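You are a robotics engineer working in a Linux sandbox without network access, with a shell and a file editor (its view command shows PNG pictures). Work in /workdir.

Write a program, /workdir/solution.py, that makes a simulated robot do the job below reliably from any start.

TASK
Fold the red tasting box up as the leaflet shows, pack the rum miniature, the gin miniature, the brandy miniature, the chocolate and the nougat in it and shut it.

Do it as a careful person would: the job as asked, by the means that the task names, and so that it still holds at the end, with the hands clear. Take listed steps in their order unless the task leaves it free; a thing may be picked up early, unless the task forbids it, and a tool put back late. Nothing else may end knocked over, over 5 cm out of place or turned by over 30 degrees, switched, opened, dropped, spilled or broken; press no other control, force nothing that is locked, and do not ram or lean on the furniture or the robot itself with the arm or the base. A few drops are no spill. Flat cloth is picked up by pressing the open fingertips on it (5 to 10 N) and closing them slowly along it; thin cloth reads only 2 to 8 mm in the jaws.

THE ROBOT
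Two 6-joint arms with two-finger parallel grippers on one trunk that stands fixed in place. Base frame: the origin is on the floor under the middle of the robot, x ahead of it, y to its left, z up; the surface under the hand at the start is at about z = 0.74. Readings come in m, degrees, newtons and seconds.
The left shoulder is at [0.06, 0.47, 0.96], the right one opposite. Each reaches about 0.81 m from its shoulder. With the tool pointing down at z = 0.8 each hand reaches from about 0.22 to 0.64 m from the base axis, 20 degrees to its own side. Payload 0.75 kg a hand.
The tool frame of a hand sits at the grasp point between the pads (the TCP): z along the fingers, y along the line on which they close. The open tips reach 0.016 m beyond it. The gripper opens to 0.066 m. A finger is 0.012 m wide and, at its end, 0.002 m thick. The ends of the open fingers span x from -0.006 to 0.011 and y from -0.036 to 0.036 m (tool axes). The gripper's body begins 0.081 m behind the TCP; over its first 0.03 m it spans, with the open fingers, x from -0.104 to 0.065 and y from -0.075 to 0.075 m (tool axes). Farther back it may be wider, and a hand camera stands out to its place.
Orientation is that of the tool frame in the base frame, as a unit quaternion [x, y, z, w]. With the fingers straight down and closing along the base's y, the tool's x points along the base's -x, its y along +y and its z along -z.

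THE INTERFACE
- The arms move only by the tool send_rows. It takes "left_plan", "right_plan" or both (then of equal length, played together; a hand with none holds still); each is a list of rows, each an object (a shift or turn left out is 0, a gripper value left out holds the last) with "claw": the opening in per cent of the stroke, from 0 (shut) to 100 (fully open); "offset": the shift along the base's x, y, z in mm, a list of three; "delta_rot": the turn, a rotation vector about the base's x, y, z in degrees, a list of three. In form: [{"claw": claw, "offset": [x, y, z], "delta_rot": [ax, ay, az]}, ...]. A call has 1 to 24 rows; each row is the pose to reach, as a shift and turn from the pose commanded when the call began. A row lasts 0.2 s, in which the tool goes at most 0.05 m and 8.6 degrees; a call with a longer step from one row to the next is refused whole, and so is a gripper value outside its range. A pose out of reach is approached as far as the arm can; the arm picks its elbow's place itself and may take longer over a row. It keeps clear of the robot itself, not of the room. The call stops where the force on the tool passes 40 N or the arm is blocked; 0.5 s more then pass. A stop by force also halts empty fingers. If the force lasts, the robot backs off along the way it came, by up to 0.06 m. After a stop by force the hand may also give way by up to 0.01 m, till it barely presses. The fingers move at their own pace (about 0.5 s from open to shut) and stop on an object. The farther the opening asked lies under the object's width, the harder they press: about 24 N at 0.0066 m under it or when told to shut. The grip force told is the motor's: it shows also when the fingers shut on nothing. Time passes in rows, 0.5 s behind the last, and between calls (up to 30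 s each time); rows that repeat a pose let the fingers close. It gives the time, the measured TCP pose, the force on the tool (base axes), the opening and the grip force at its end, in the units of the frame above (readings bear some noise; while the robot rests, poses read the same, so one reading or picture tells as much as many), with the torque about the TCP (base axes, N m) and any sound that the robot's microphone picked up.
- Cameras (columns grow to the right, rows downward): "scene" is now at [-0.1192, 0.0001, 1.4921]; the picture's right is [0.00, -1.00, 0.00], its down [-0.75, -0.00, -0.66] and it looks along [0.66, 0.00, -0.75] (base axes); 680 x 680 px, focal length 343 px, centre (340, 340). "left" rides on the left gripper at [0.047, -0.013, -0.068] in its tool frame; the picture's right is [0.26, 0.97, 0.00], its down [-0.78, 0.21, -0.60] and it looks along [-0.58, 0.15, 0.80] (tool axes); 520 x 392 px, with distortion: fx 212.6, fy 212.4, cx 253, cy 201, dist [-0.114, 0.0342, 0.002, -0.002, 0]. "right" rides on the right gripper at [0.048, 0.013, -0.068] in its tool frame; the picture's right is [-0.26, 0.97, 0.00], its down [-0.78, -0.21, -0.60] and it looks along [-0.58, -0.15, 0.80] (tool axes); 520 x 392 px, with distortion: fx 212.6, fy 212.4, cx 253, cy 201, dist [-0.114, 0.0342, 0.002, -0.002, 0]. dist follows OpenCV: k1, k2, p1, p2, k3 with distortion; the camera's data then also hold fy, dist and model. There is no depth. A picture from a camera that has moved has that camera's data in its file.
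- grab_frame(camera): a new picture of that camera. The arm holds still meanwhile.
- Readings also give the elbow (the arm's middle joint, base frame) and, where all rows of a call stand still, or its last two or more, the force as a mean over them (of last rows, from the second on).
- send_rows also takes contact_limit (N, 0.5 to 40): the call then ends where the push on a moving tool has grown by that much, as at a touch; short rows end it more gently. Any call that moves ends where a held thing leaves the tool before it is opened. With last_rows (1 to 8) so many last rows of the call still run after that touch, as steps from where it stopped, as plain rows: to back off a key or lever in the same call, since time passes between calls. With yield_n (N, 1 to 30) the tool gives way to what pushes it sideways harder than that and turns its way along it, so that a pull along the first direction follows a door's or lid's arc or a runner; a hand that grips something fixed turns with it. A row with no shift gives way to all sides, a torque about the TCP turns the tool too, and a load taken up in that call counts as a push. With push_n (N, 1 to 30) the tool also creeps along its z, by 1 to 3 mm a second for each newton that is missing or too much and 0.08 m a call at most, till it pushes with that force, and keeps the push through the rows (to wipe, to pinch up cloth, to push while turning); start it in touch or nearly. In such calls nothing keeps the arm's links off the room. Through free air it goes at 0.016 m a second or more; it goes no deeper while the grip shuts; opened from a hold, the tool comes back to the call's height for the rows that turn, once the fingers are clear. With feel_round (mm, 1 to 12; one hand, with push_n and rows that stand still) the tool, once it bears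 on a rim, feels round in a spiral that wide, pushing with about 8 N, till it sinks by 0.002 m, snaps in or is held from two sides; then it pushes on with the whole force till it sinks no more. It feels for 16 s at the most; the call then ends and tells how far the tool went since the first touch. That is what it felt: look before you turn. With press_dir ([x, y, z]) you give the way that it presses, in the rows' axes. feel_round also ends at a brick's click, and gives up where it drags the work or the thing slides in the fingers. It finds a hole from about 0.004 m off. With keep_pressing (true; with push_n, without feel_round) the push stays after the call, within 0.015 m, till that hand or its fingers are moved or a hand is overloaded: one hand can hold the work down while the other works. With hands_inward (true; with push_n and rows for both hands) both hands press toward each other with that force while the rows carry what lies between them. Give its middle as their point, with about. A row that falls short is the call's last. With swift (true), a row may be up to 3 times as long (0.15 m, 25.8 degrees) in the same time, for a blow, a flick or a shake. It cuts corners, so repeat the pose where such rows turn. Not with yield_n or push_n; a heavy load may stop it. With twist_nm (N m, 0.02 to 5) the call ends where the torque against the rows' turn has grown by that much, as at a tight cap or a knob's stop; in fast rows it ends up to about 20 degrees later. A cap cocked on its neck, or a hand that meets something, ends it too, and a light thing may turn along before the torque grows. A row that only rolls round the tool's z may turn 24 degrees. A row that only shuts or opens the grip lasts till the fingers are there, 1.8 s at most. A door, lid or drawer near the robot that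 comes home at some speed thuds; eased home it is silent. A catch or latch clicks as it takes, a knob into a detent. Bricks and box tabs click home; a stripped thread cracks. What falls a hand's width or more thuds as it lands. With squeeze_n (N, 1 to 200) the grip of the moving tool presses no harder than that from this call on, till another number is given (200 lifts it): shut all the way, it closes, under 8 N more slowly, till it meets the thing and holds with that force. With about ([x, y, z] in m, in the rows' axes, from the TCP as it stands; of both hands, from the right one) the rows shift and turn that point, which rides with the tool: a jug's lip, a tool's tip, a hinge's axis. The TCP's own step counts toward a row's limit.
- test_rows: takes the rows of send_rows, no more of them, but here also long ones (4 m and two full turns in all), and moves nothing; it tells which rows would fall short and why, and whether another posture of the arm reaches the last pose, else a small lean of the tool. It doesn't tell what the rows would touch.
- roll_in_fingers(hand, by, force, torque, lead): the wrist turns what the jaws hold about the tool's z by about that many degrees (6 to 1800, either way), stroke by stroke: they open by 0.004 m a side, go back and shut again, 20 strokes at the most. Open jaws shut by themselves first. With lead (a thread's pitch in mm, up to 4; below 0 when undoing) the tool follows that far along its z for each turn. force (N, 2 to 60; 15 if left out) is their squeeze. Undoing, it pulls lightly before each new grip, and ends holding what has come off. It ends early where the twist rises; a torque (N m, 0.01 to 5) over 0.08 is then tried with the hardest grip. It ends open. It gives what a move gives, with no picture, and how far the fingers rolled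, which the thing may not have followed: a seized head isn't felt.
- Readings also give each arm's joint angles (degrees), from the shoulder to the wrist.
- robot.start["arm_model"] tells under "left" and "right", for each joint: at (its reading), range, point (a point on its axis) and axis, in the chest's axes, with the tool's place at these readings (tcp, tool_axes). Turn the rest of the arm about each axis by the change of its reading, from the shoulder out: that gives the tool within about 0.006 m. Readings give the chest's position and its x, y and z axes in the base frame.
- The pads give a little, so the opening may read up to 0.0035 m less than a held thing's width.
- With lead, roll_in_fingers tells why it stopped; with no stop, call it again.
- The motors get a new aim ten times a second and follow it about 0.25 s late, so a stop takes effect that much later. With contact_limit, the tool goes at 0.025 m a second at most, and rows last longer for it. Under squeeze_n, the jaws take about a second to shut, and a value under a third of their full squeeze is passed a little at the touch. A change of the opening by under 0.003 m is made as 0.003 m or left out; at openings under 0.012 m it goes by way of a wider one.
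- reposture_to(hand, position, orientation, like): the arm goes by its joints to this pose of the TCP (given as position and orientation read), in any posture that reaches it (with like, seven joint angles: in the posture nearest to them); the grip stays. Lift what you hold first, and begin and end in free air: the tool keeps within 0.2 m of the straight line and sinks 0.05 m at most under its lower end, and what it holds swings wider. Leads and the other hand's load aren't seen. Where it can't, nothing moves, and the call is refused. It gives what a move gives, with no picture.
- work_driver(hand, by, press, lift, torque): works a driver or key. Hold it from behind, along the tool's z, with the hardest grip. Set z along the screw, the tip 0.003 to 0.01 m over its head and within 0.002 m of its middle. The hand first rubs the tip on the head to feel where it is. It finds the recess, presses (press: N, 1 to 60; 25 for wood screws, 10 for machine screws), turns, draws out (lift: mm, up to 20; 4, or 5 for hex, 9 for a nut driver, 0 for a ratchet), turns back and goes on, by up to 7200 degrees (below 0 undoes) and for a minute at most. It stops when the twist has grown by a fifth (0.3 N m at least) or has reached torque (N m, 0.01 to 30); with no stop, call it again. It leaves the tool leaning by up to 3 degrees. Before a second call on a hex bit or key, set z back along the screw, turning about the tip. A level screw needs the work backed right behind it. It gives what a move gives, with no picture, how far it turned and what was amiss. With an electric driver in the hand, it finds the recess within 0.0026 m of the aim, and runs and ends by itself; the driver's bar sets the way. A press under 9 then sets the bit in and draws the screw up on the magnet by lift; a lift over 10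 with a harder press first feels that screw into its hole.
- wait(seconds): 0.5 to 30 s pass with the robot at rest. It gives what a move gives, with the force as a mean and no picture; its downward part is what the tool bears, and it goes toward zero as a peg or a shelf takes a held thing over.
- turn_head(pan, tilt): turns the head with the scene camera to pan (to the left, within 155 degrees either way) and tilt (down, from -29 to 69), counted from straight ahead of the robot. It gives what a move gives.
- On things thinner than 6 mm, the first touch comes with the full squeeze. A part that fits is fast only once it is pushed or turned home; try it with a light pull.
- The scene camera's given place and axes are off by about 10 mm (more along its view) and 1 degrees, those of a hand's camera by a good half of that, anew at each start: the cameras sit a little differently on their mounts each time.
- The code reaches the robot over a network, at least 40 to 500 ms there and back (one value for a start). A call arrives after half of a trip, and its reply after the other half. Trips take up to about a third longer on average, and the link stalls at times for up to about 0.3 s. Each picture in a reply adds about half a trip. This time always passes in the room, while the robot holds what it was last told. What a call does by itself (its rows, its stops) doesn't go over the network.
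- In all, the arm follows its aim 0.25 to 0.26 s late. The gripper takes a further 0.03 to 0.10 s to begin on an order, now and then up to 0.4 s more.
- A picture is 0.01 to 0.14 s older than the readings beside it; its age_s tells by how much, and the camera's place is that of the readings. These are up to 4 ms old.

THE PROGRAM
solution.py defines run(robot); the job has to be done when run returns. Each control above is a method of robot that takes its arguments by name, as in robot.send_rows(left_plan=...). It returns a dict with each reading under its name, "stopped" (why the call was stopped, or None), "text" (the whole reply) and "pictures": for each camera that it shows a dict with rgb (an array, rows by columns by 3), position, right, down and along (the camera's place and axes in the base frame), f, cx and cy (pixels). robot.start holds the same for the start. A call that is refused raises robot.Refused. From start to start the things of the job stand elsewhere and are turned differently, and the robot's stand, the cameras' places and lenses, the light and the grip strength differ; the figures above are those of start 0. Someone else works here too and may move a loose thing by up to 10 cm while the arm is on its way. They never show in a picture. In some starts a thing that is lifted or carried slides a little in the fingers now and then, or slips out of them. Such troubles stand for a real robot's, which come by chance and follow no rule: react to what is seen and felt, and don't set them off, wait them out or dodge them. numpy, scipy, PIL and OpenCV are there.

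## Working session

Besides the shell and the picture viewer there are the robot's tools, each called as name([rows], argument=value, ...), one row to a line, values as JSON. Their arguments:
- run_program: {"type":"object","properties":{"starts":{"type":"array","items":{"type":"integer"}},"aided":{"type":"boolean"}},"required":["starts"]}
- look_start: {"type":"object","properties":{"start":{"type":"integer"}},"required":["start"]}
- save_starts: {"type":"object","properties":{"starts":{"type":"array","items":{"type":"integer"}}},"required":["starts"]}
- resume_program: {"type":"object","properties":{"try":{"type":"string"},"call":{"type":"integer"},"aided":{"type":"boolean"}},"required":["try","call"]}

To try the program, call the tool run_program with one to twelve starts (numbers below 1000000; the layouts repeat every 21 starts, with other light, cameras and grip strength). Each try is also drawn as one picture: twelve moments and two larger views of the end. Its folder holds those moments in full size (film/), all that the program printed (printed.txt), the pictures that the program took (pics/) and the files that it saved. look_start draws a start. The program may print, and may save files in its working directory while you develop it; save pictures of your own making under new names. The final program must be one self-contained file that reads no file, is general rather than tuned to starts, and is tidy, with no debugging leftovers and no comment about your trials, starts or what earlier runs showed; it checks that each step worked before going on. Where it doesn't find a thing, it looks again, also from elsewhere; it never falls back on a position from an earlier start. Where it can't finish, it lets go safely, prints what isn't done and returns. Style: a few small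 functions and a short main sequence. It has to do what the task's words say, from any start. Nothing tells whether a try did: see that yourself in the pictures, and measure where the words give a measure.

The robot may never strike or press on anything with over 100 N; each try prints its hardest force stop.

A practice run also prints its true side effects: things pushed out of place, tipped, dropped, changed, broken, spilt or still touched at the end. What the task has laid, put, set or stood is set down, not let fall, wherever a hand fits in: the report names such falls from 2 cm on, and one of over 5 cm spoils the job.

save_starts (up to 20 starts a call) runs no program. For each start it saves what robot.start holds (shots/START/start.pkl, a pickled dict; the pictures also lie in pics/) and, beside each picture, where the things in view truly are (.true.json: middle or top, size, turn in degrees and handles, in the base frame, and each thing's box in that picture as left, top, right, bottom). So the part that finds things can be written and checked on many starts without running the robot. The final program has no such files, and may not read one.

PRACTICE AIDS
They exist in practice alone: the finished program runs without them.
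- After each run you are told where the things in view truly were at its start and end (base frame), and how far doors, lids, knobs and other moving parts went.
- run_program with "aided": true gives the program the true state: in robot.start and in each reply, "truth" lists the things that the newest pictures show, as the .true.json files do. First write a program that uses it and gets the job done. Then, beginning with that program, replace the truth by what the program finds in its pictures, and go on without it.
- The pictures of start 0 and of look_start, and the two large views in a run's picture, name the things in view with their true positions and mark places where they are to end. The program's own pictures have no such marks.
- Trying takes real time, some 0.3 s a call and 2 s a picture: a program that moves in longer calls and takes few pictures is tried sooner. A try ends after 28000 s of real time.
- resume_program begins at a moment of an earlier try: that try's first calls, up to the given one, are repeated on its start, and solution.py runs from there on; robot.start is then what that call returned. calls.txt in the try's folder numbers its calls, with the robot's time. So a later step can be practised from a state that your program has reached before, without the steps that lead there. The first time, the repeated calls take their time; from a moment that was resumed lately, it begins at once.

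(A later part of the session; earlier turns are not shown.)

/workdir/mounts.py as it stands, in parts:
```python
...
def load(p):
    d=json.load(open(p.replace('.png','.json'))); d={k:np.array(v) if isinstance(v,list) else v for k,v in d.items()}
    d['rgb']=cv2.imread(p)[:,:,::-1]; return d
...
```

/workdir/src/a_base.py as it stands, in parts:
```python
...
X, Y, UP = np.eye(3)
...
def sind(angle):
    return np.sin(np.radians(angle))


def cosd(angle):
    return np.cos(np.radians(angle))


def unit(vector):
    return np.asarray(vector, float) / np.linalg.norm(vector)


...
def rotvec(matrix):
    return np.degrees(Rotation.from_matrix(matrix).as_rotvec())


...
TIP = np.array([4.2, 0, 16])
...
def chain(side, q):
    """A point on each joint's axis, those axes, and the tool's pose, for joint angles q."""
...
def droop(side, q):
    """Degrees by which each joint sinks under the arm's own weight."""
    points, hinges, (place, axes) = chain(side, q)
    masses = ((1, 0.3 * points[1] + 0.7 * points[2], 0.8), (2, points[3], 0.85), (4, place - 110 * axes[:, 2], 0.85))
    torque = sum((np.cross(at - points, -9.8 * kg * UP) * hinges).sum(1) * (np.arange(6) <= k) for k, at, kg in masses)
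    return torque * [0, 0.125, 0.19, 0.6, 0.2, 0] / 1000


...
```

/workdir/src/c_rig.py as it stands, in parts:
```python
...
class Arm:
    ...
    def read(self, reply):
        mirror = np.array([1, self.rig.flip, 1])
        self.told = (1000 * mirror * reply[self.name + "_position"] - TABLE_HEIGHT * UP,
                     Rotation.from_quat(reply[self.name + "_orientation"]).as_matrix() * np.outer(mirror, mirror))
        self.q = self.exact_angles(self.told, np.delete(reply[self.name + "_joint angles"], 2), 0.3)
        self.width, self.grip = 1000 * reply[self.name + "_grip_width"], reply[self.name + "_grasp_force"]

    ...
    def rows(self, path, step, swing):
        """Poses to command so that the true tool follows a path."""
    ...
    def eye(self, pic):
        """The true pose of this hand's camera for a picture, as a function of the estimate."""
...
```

```bash
cd /workdir && cat > pv3.py <<'EOF'
import pickle,sys
exec(open('/workdir/src/a_base.py').read())
np.set_printoptions(precision=1,suppress=True,linewidth=200)
V=[v for v in pickle.load(open('pv.pkl','rb')) if v['ok']>0.8*v['tot'] and v['ok']>50]
def cols(v):
    s,q=v['side'],v['q']; pts,h,(p,A)=chain(s,q); cam=p+A@v['mount'][0]; k=np.pi/180
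    rot=lambda at,ax: np.r_[np.cross(ax,cam-at)*k,ax]; tr=lambda d: np.r_[d,0,0,0]
    J=np.array([rot(a,b) for a,b in zip(pts,h)]); dr=droop(s,q)
    B={'off':(J,[1.5,1.5,1.5,4,3,3]),'xyz':([tr(e) for e in np.eye(3)],[5,5,4]),'XYZ':([tr(e) for e in np.eye(3)],[15,15,10]),
       'len':([tr(unit(pts[2]-pts[1])),tr(unit(pts[4]-pts[2]))],[5,5]),'tool':([tr(a) for a in A.T],[3,3,3]),'toolrot':([rot(cam,a) for a in A.T[:2]],[1,1]),
       'flange':([rot(pts[5],a) for a in A.T[:2]],[2,2]),
       'comp':(J[1:5]*dr[1:5,None],[2]*4),'lash':(J*v['dirn'][:,None],[.3]*6),'gain':(J*((q-[45,35,85,0,70,0])/100)[:,None],[2]*6),
       'tilt':([rot(pts[0],e) for e in (X,Y)],[1,1]),'sin':(np.vstack([J*sind(q)[:,None],J*cosd(q)[:,None]]),[1]*12),
       'skew':([rot(pts[i],np.cross(h[i-1],h[i]) if i!=2 else unit(pts[2]-pts[1])) for i in range(1,6)],[1]*5)}
    cp,ca=v['cam']; y=np.r_[cp-cam,rotvec(ca@(A@v['mount'][1]).T)]
    return B,y,cam,p+A@TIP,J
G={}
for v in V: G.setdefault((v['run'],v['side']),[]).append((v,*cols(v)))
def fit(names,show=False):
    chi=[];tip=[];P=[]
    for key,vs in G.items():
        # off-first linearisation: remove the mean joint error exactly
        q0=np.median([np.linalg.solve(J.T,y) for v,B,y,cam,t,J in vs],0); rows=[]
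        for v,B,y,cam,t,J in vs:
            if 'y2' not in v:
                w=dict(v,q=v['q']+q0); v['y2']=cols(w)
            B,y,cam,t,J=v['y2']; y=y+q0@J
            M=np.vstack([B[n][0] for n in names]); sd=np.concatenate([B[n][1] for n in names])
            yaw=np.r_[np.cross(UP,cam-np.r_[v['box'][:2],0])*np.pi/180,UP]*0.3
            C=v['C']*0.5+np.outer(yaw,yaw)+np.diag([.4,.4,.2,.04,.04,.04])**2
            rows.append((M,y,np.linalg.inv(C),t-cam))
        w=np.ones(len(rows))
        for it in range(4):
            H=np.diag(1/sd**2)+sum(k*M@W@M.T for k,(M,y,W,_) in zip(w,rows)); x=np.linalg.solve(H,sum(k*M@W@y for k,(M,y,W,_) in zip(w,rows)))
            c=np.array([(y-x@M)@W@(y-x@M) for M,y,W,_ in rows]); w=1/(1+c/20)
        chi+=list(c); P.append(x)
        tip+=[(y-x@M)[:3]+np.cross(np.radians((y-x@M)[3:]),d) for (M,y,W,d),(v,*_) in zip(rows,vs) if v['flat']]
        if show: print(key[0][-7:],key[1],len(c),'%.1f'%np.median(c),x)
    print(names,'chi median %.1f mean %.1f'%(np.median(chi),np.mean(np.minimum(chi,50))),'tip rms',np.sqrt(np.mean(np.square(tip),0)),'\n    mean',np.mean(P,0),'\n    sd  ',np.std(P,0))
if len(sys.argv)>1: fit(sys.argv[1:],True)
else:
    fit(['off']); fit(['off','xyz']); fit(['off','XYZ'])
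    for n in ('len','tool','toolrot','flange','comp','lash','gain','tilt','sin','skew'): fit(['off','XYZ',n])
EOF
python3 pv3.py
```

```text
['off'] chi median 17.4 mean 22.3 tip rms [1.7 1.4 0.8] 
    mean [ 0.1 -0.  -0.  -0.1 -0.  -0.2] 
    sd   [1.  0.9 1.4 3.  2.1 2.4]
['off', 'xyz'] chi median 10.6 mean 15.3 tip rms [1.2 1.  0.5] 
    mean [ 0.1 -0.   0.2 -0.1 -0.3 -0.3  0.3  0.1  1.3] 
    sd   [0.9 0.3 0.5 3.  1.7 2.4 5.6 3.1 1.3]
['off', 'XYZ'] chi median 10.5 mean 15.3 tip rms [1.2 1.  0.5] 
    mean [ 0.1 -0.   0.2 -0.1 -0.3 -0.3  0.3  0.1  1.3] 
    sd   [0.9 0.3 0.5 3.  1.7 2.4 5.8 3.1 1.4]
['off', 'XYZ', 'len'] chi median 9.8 mean 14.7 tip rms [1.1 0.9 0.6] 
    mean [ 0.1  0.   0.2 -0.1 -0.3 -0.3  0.8  0.5  1.8 -0.7 -0.6] 
    sd   [0.9 0.3 0.5 3.  1.7 2.4 5.9 3.2 1.7 1.  1.4]
['off', 'XYZ', 'tool'] chi median 7.5 mean 12.2 tip rms [1.  0.7 0.5] 
    mean [ 0.  -0.   0.  -0.1 -0.1 -0.3 -0.7 -0.3 -0.5 -1.  -0.1 -0.8] 
    sd   [0.9 0.3 0.5 3.  1.6 2.4 6.  3.1 2.  0.6 0.4 1.6]
['off', 'XYZ', 'toolrot'] chi median 6.8 mean 10.2 tip rms [1.2 0.8 0.5] 
    mean [ 0.1 -0.   0.2 -0.2 -0.2 -0.2  0.2  0.2  0.9  0.  -0.1] 
    sd   [0.9 0.3 0.4 3.  1.6 2.4 5.8 3.2 1.4 0.2 0.2]
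['off', 'XYZ', 'flange'] chi median 6.9 mean 10.3 tip rms [1.2 0.8 0.5] 
    mean [ 0.1 -0.   0.1 -0.2 -0.2 -0.2  0.2  0.2  0.9  0.  -0.1] 
    sd   [0.9 0.3 0.4 3.  1.6 2.4 5.8 3.2 1.3 0.2 0.2]
['off', 'XYZ', 'comp'] chi median 9.4 mean 14.2 tip rms [1.2 0.9 0.5] 
    mean [ 0.1 -0.2  0.3 -0.1 -0.3 -0.3  0.6  0.2  1.   0.1  0.1 -0.1  0.2] 
    sd   [0.9 0.7 0.6 3.  1.7 2.4 5.8 2.9 1.6 0.3 0.6 0.7 1.3]
['off', 'XYZ', 'lash'] chi median 8.4 mean 13.2 tip rms [1.1 0.9 0.5] 
    mean [ 0.1 -0.   0.2 -0.1 -0.3 -0.2  0.5 -0.   1.4  0.  -0.  -0.   0.  -0.   0. ] 
    sd   [0.9 0.3 0.4 3.  1.7 2.4 5.7 2.9 1.6 0.  0.  0.  0.  0.  0.1]
['off', 'XYZ', 'gain'] chi median 8.4 mean 13.1 tip rms [1.2 0.9 0.5] 
    mean [ 0.1 -0.1  0.3 -0.1 -0.3 -0.2  0.3  0.3  1.3 -0.2  0.  -0.   0.1  0.1  0.2] 
    sd   [0.9 0.5 0.5 3.  1.7 2.3 5.7 2.7 1.9 0.7 0.3 0.4 0.5 0.3 0.2]
['off', 'XYZ', 'tilt'] chi median 8.6 mean 13.1 tip rms [1.1 0.9 0.4] 
    mean [ 0.1  0.2  0.2 -0.1 -0.3 -0.3  0.1  0.   1.4  0.2 -0.2] 
    sd   [0.9 0.7 0.4 2.9 1.7 2.4 5.9 3.  1.4 0.4 0.5]
['off', 'XYZ', 'sin'] chi median 7.7 mean 12.1 tip rms [1.1 0.9 0.5] 
    mean [ 0.1 -0.1  0.2 -0.  -0.9 -0.2  0.5  0.3  1.5 -0.1  0.1 -0.   0.   0.6  0.1  0.1  0.1 -0.  -0.1  0.1  0.1] 
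    sd   [0.8 0.6 0.6 2.9 1.8 2.3 5.9 2.7 1.9 0.4 0.3 0.5 0.3 0.8 0.2 0.6 0.4 0.2 0.6 0.3 0.2]
['off', 'XYZ', 'skew'] chi median 8.5 mean 13.2 tip rms [1.  0.9 0.5] 
    mean [ 0.2 -0.1  0.3 -0.2 -0.2 -0.2  0.5  0.   1.1 -0.1  0.   0.2  0.1 -0. ] 
    sd   [0.9 0.3 0.4 2.8 1.6 2.4 6.  2.9 1.3 0.4 0.3 0.4 0.2 0.4]
```

```bash
cd /workdir && python3 pv3.py off XYZ toolrot tool | cut -c1-150; python3 - <<'EOF'
import pickle,numpy as np
np.set_printoptions(precision=4,suppress=True,linewidth=200)
for s in (9,13,14,7,0):
    try: d=pickle.load(open(f'/workdir/shots/{s}/start.pkl','rb'))
    except Exception as e: print(s,e); continue
    print(s,d['chest position'],d['chest axes'],d['left_elbow'],d['arm_model']['left'] if s==9 else '')
EOF
```

```text
_start0 -1 21 4.0 [ 0.6 -0.1  0.2 -0.8  2.4 -2.2 10.7 -0.8 -1.3 -0.   0.3 -0.9  0.1 -1.2]
_start0 1 10 3.1 [-1.   0.1  0.   2.1 -0.8 -2.3 -5.8  0.6  2.  -0.2  0.1 -1.9 -0.5  1.2]
_start1 1 13 4.3 [-1.3 -0.3  0.1  3.1 -1.8  1.4 -7.9 -0.2 -0.6  0.1 -0.2 -0.6  0.2 -0.5]
_start1 -1 18 4.4 [ 0.7  0.   0.2 -2.   1.6 -1.2  7.   0.5 -0.7  0.1  0.1 -1.2  0.5 -0.9]
start13 1 13 2.6 [-0.8 -0.2  0.1  1.9 -2.3 -2.3 -9.7  1.2 -1.3  0.3  0.3 -1.4  0.4 -1.1]
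start13 -1 19 6.0 [  0.3   0.1  -0.3  -0.6  -2.7   4.3 -10.2  -1.1  -2.1   0.5  -0.2  -1.2   0.8   0.1]
_start2 1 12 2.1 [-0.5 -0.2  0.3  1.6 -1.1 -0.6 -3.8  0.9  0.  -0.4  0.1 -0.8 -0.6 -1.1]
_start2 -1 19 4.4 [ 0.2 -0.  -0.3  0.3  0.3  1.7  0.5 -1.  -2.2  0.1 -0.2 -0.9  0.4 -1.2]
_start5 1 14 7.9 [ 1.8  0.4  0.4 -6.2 -0.4  0.2  2.  -5.1  2.7 -0.2  0.1 -1.  -0.9 -0.2]
_start5 -1 17 4.4 [ 0.3  0.6 -1.2 -1.3  2.3  4.1  1.7  1.9 -1.2 -0.1  0.2 -1.1 -0.2 -1.1]
_start9 1 12 3.1 [-0.5 -0.2  0.2  1.5  0.3 -2.8  1.1  0.5 -0.3  0.3  0.1 -1.   0.2 -0.3]
_start9 -1 18 9.1 [-2.9 -0.7  0.2 10.3 -2.2 -1.7 -7.  -9.6  0.8  0.1 -0.2 -0.9  0.1  0.3]
start12 1 10 1.9 [-0.9 -0.3  0.5  1.5 -1.1 -3.3 -5.  -1.3  0.3  0.2  0.1 -1.2  0.2 -0.2]
start12 -1 18 3.9 [ 0.9  0.1 -0.1 -2.7 -0.8 -4.  -2.7  2.  -0.8 -0.1 -0.  -1.1  0.1 -1. ]
start14 1 14 3.2 [ 0.3 -0.1  0.3 -0.4 -0.  -4.7  2.2  0.2 -0.   0.4  0.1 -0.8 -0.2 -1.2]
start14 -1 20 8.5 [-0.3  0.1 -0.6  0.8 -0.6  4.9 -5.5  0.3 -1.4 -0.6 -0.  -0.8 -0.7 -3. ]
start15 1 15 7.5 [ 0.3  0.1  0.1 -1.3  1.3  0.4  5.1 -0.6 -0.1 -0.2 -0.2 -1.  -0.5  0. ]
start15 -1 20 4.8 [ 0.6 -0.1  0.4 -3.1  1.1  0.5  3.3  5.  -0.3  0.2 -0.2 -1.1  0.4  1. ]
start16 1 14 4.7 [ 0.8 -0.3  0.7 -2.   0.6  1.9  6.  -1.6 -0.2 -0.3  0.  -0.9 -0.7 -1.6]
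start16 -1 23 7.5 [ 0.3  0.   0.  -1.4  1.1 -2.6  3.3  1.6 -1.8  0.3 -0.2 -0.7  0.8 -1.9]
start21 -1 23 6.2 [ 0.5  0.1 -0.1 -0.8  2.4 -2.4  8.8 -0.5 -0.9  0.1  0.  -0.6  0.1 -2.2]
start21 1 12 5.2 [-0.8  0.4 -0.4  2.1 -0.5 -2.9 -4.2  1.9  0.3  0.   0.5 -2.  -0.4 -1.1]
start26 1 13 5.5 [ 1.8  0.5  0.  -6.2 -0.1  0.4  1.3 -5.2  1.2 -0.3 -0.1 -1.2 -0.8 -0.3]
start26 -1 19 6.6 [ 0.6  0.5 -1.1 -1.3  2.3  4.2  3.   0.6 -1.2 -0.3  0.  -0.8 -0.3 -1.5]
start29 1 9 1.2 [-1.  -0.2  0.3  3.4 -0.7 -0.9 -0.6  3.6  0.5  0.  -0.1 -1.  -0.1 -0.2]
start29 -1 17 10.1 [-0.1  0.3 -0.7  1.9  0.   3.  -0.1 -3.7 -0.   0.2 -0.  -0.8  0.3 -1.6]
start31 1 11 4.0 [-0.9  0.1  0.4  1.2 -0.4 -0.  -0.5  0.1  1.9 -0.   0.1 -1.2 -0.3 -0.3]
start31 -1 19 4.7 [-0.1  0.1 -0.4  0.5 -1.1 -1.5 -5.3 -0.2 -1.5  0.1  0.3 -1.1  0.2 -2.2]
start32 1 14 4.9 [ 0.6 -0.1  0.2 -1.8  0.8  0.4  3.3 -2.1 -1.1  0.1  0.  -0.6 -0.2 -1.3]
start32 -1 22 3.3 [-0.2 -0.  -0.   0.5 -1.7 -1.9 -6.8  0.5 -0.1 -0.2  0.3 -1.2  0.  -1.1]
_start7 1 18 9.2 [ 0.9 -0.5  0.4 -2.6  1.9 -3.9  7.6 -1.9 -2.8 -0.2  0.1 -0.9 -0.2 -2.2]
_start7 -1 20 7.6 [-0.3  0.  -0.6  1.1  1.8  2.6  2.7 -0.2 -2.1  0.2 -0.1 -0.8  0.4 -2. ]
start17 1 13 3.1 [ 0.6  0.5 -0.2 -1.4  1.8 -2.4  7.4  1.3  0.6  0.1 -0.1 -1.1 -0.5 -0.4]
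start17 -1 19 4.8 [-1.  -0.1  0.1  2.8 -0.6 -0.7 -2.5 -1.9 -0.9  0.1  0.  -1.   0.3 -1.4]
start18 -1 18 6.1 [ 1.4 -0.3  0.7 -3.9  2.1  0.7  9.9  3.7  0.   0.2  0.1 -1.4  0.2  1.4]
start18 1 15 5.4 [-0.2  0.1  0.  -0.7 -2.1  2.5 -9.8 -2.4  1.3  0.1  0.2 -1.  -0.2 -2.4]
start19 1 11 2.1 [-0.   0.1  0.2 -1.2  0.8  2.3  1.2 -3.1  1.   0.  -0.1 -1.1  0.   0.3]
start19 -1 24 9.4 [ 0.9  0.1 -0.5 -2.8  1.5 -1.9  1.3  3.5 -2.2 -0.2  0.2 -1.3 -0.4 -2.8]
start20 1 12 3.6 [-0.3 -0.2  0.1  0.8 -0.2  2.4  1.2  1.6 -1.2 -0.1 -0.4 -0.7 -0.4 -0.9]
start20 -1 17 5.3 [-0.2  0.   0.2  0.7  2.  -2.4  7.6 -0.7  1.5  0.1  0.4 -0.8  0.2 -2.1]
start24 1 10 2.5 [ 1.3  0.2 -0.3 -4.2 -1.6 -2.1 -7.8 -1.6 -2.2 -0.1  0.2 -1.3 -0.5 -1.6]
start24 -1 20 4.7 [ 0.7  0.2 -0.4 -2.2 -1.3  0.2 -6.7  2.  -0.9 -0.1 -0.1 -1.3  0.1 -0.3]
start25 1 13 3.1 [ 0.3 -0.1 -0.1 -1.  -1.5 -1.8 -6.4 -1.5 -1.6 -0.2  0.3 -1.2 -0.4 -0.8]
start25 -1 23 4.7 [ 0.6 -0.  -0.2 -1.2  2.2 -1.   7.  -0.6 -2.8 -0.3 -0.5 -0.8 -0.4 -1.8]
start27 -1 19 7.6 [-0.4 -0.3  0.2  1.6 -3.3  1.4 -9.4 -0.7 -0.7 -0.1  0.3 -1.3  0.2 -1.2]
start27 1 10 5.2 [-0.1 -0.1  0.2  1.2 -0.5  0.2  2.   3.9 -1.2 -0.1 -0.1 -1.  -0.6 -2.6]
start30 1 14 4.0 [-0.5 -0.3  0.1  1.5  0.5 -3.2  1.2  0.7 -0.8  0.5  0.1 -0.7  0.6 -0.7]
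start30 -1 33 8.1 [ -2.8  -0.6  -0.   10.2  -2.3  -1.4  -8.  -11.7   1.3   0.2  -0.4  -1.   -0.2   1.1]
start33 1 12 1.7 [-0.9 -0.2  0.4  1.5 -1.3 -3.2 -6.  -0.7  1.3  0.2 -0.  -0.8  0.1 -0. ]
start34 1 12 3.5 [-0.8 -0.2  0.3  1.9 -2.5 -2.2 -9.8  0.7  0.4  0.2 -0.1 -0.9  0.2  0.2]
start34 -1 22 5.9 [  0.3   0.3  -0.4  -0.7  -2.7   4.  -10.5  -0.7  -1.2  -0.1  -0.6  -0.2  -0.1   0.2]
start36 1 10 5.3 [ 0.2  0.3 -0.1 -1.2  1.3  0.1  4.2 -0.4  1.  -0.2  0.2 -1.3 -0.3 -0.5]
start36 -1 22 7.2 [ 0.8 -0.1  0.2 -3.2  1.4  0.5  3.9  4.  -1.6  0.  -0.3 -0.8  0.2 -0.6]
start39 -1 18 6.9 [ 1.1  0.  -0.  -4.   2.5  0.4  7.   3.7 -2.   0.1 -0.1 -1.3  0.4 -0.6]
start39 1 9 4.2 [ 0.1 -0.1  0.3 -0.7 -2.2  3.  -7.  -1.8  1.4 -0.3  0.2 -1.  -0.5 -0. ]
['off', 'XYZ', 'toolrot', 'tool'] chi median 5.0 mean 8.1 tip rms [0.9 0.6 0.4] 
    mean [ 0.  -0.   0.  -0.1 -0.1 -0.3 -0.6 -0.3 -0.4  0.   0.  -1.  -0.1 -0.9] 
    sd   [0.9 0.3 0.4 3.  1.6 2.4 6.  2.9 1.3 0.2 0.2 0.3 0.4 1. ]
9 [-0.0001, -0.0001, 0.9599] [[1.0, -0.0002, 0.0], [0.0002, 1.0, 0.0], [0.0, 0.0, 1.0]] [0.1669, 0.221, 1.1011] {'at': [66.69, 51.35, 0.0, 31.12, 0.07, 98.98, 66.3], 'range': [[-175.0, 175.0], [-104.0, 70.0], [0.0, 0.0], [2.0, 178.0], [-175.0, 175.0], [-105.0, 126.0], [-175.0, 175.0]], 'point': [[0.06, 0.47, -0.048], [0.06, 0.47, 0.0], [0.06, 0.47, 0.0], [0.1674, 0.2207, 0.1409], [0.2459, 0.0386, 0.1671], [0.2851, -0.0525, 0.1802], [0.2839, -0.0501, 0.0755]], 'axis': [[0.0, 0.0, -1.0], [0.9184, 0.3957, 0.0], [0.0, 0.0, 0.0], [0.9184, 0.3957, 0.0], [-0.3923, 0.9105, -0.1311], [0.9185, 0.3955, -0.0011], [0.0111, -0.0228, 0.9997]], 'slides': [False, False, False, False, False, False, False], 'tcp': [0.283, -0.0479, -0.0195], 'tool_axes': [[-0.9999, 0.0062, 0.0104], [0.0064, 0.9997, 0.0227], [-0.0103, 0.0228, -0.9997]]}
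13 [0.0001, 0.0, 0.96] [[1.0, -0.0002, 0.0], [0.0002, 1.0, 0.0], [0.0, 0.0, 1.0]] [0.196, 0.258, 1.1338] 
14 [-0.0002, 0.0002, 0.9602] [[1.0, 0.0, 0.0], [0.0, 1.0, 0.0], [0.0, 0.0, 1.0]] [0.1671, 0.224, 1.106] 
7 [0.0001, 0.0001, 0.9599] [[1.0, 0.0, 0.0], [0.0, 1.0, 0.0], [0.0, 0.0, 1.0]] [0.156, 0.283, 1.183] 
0 [0.0001, 0.0, 0.9598] [[1.0, -0.0002, 0.0], [0.0002, 1.0, 0.0], [0.0, 0.0, 1.0]] [0.1279, 0.3512, 1.2342] 
```

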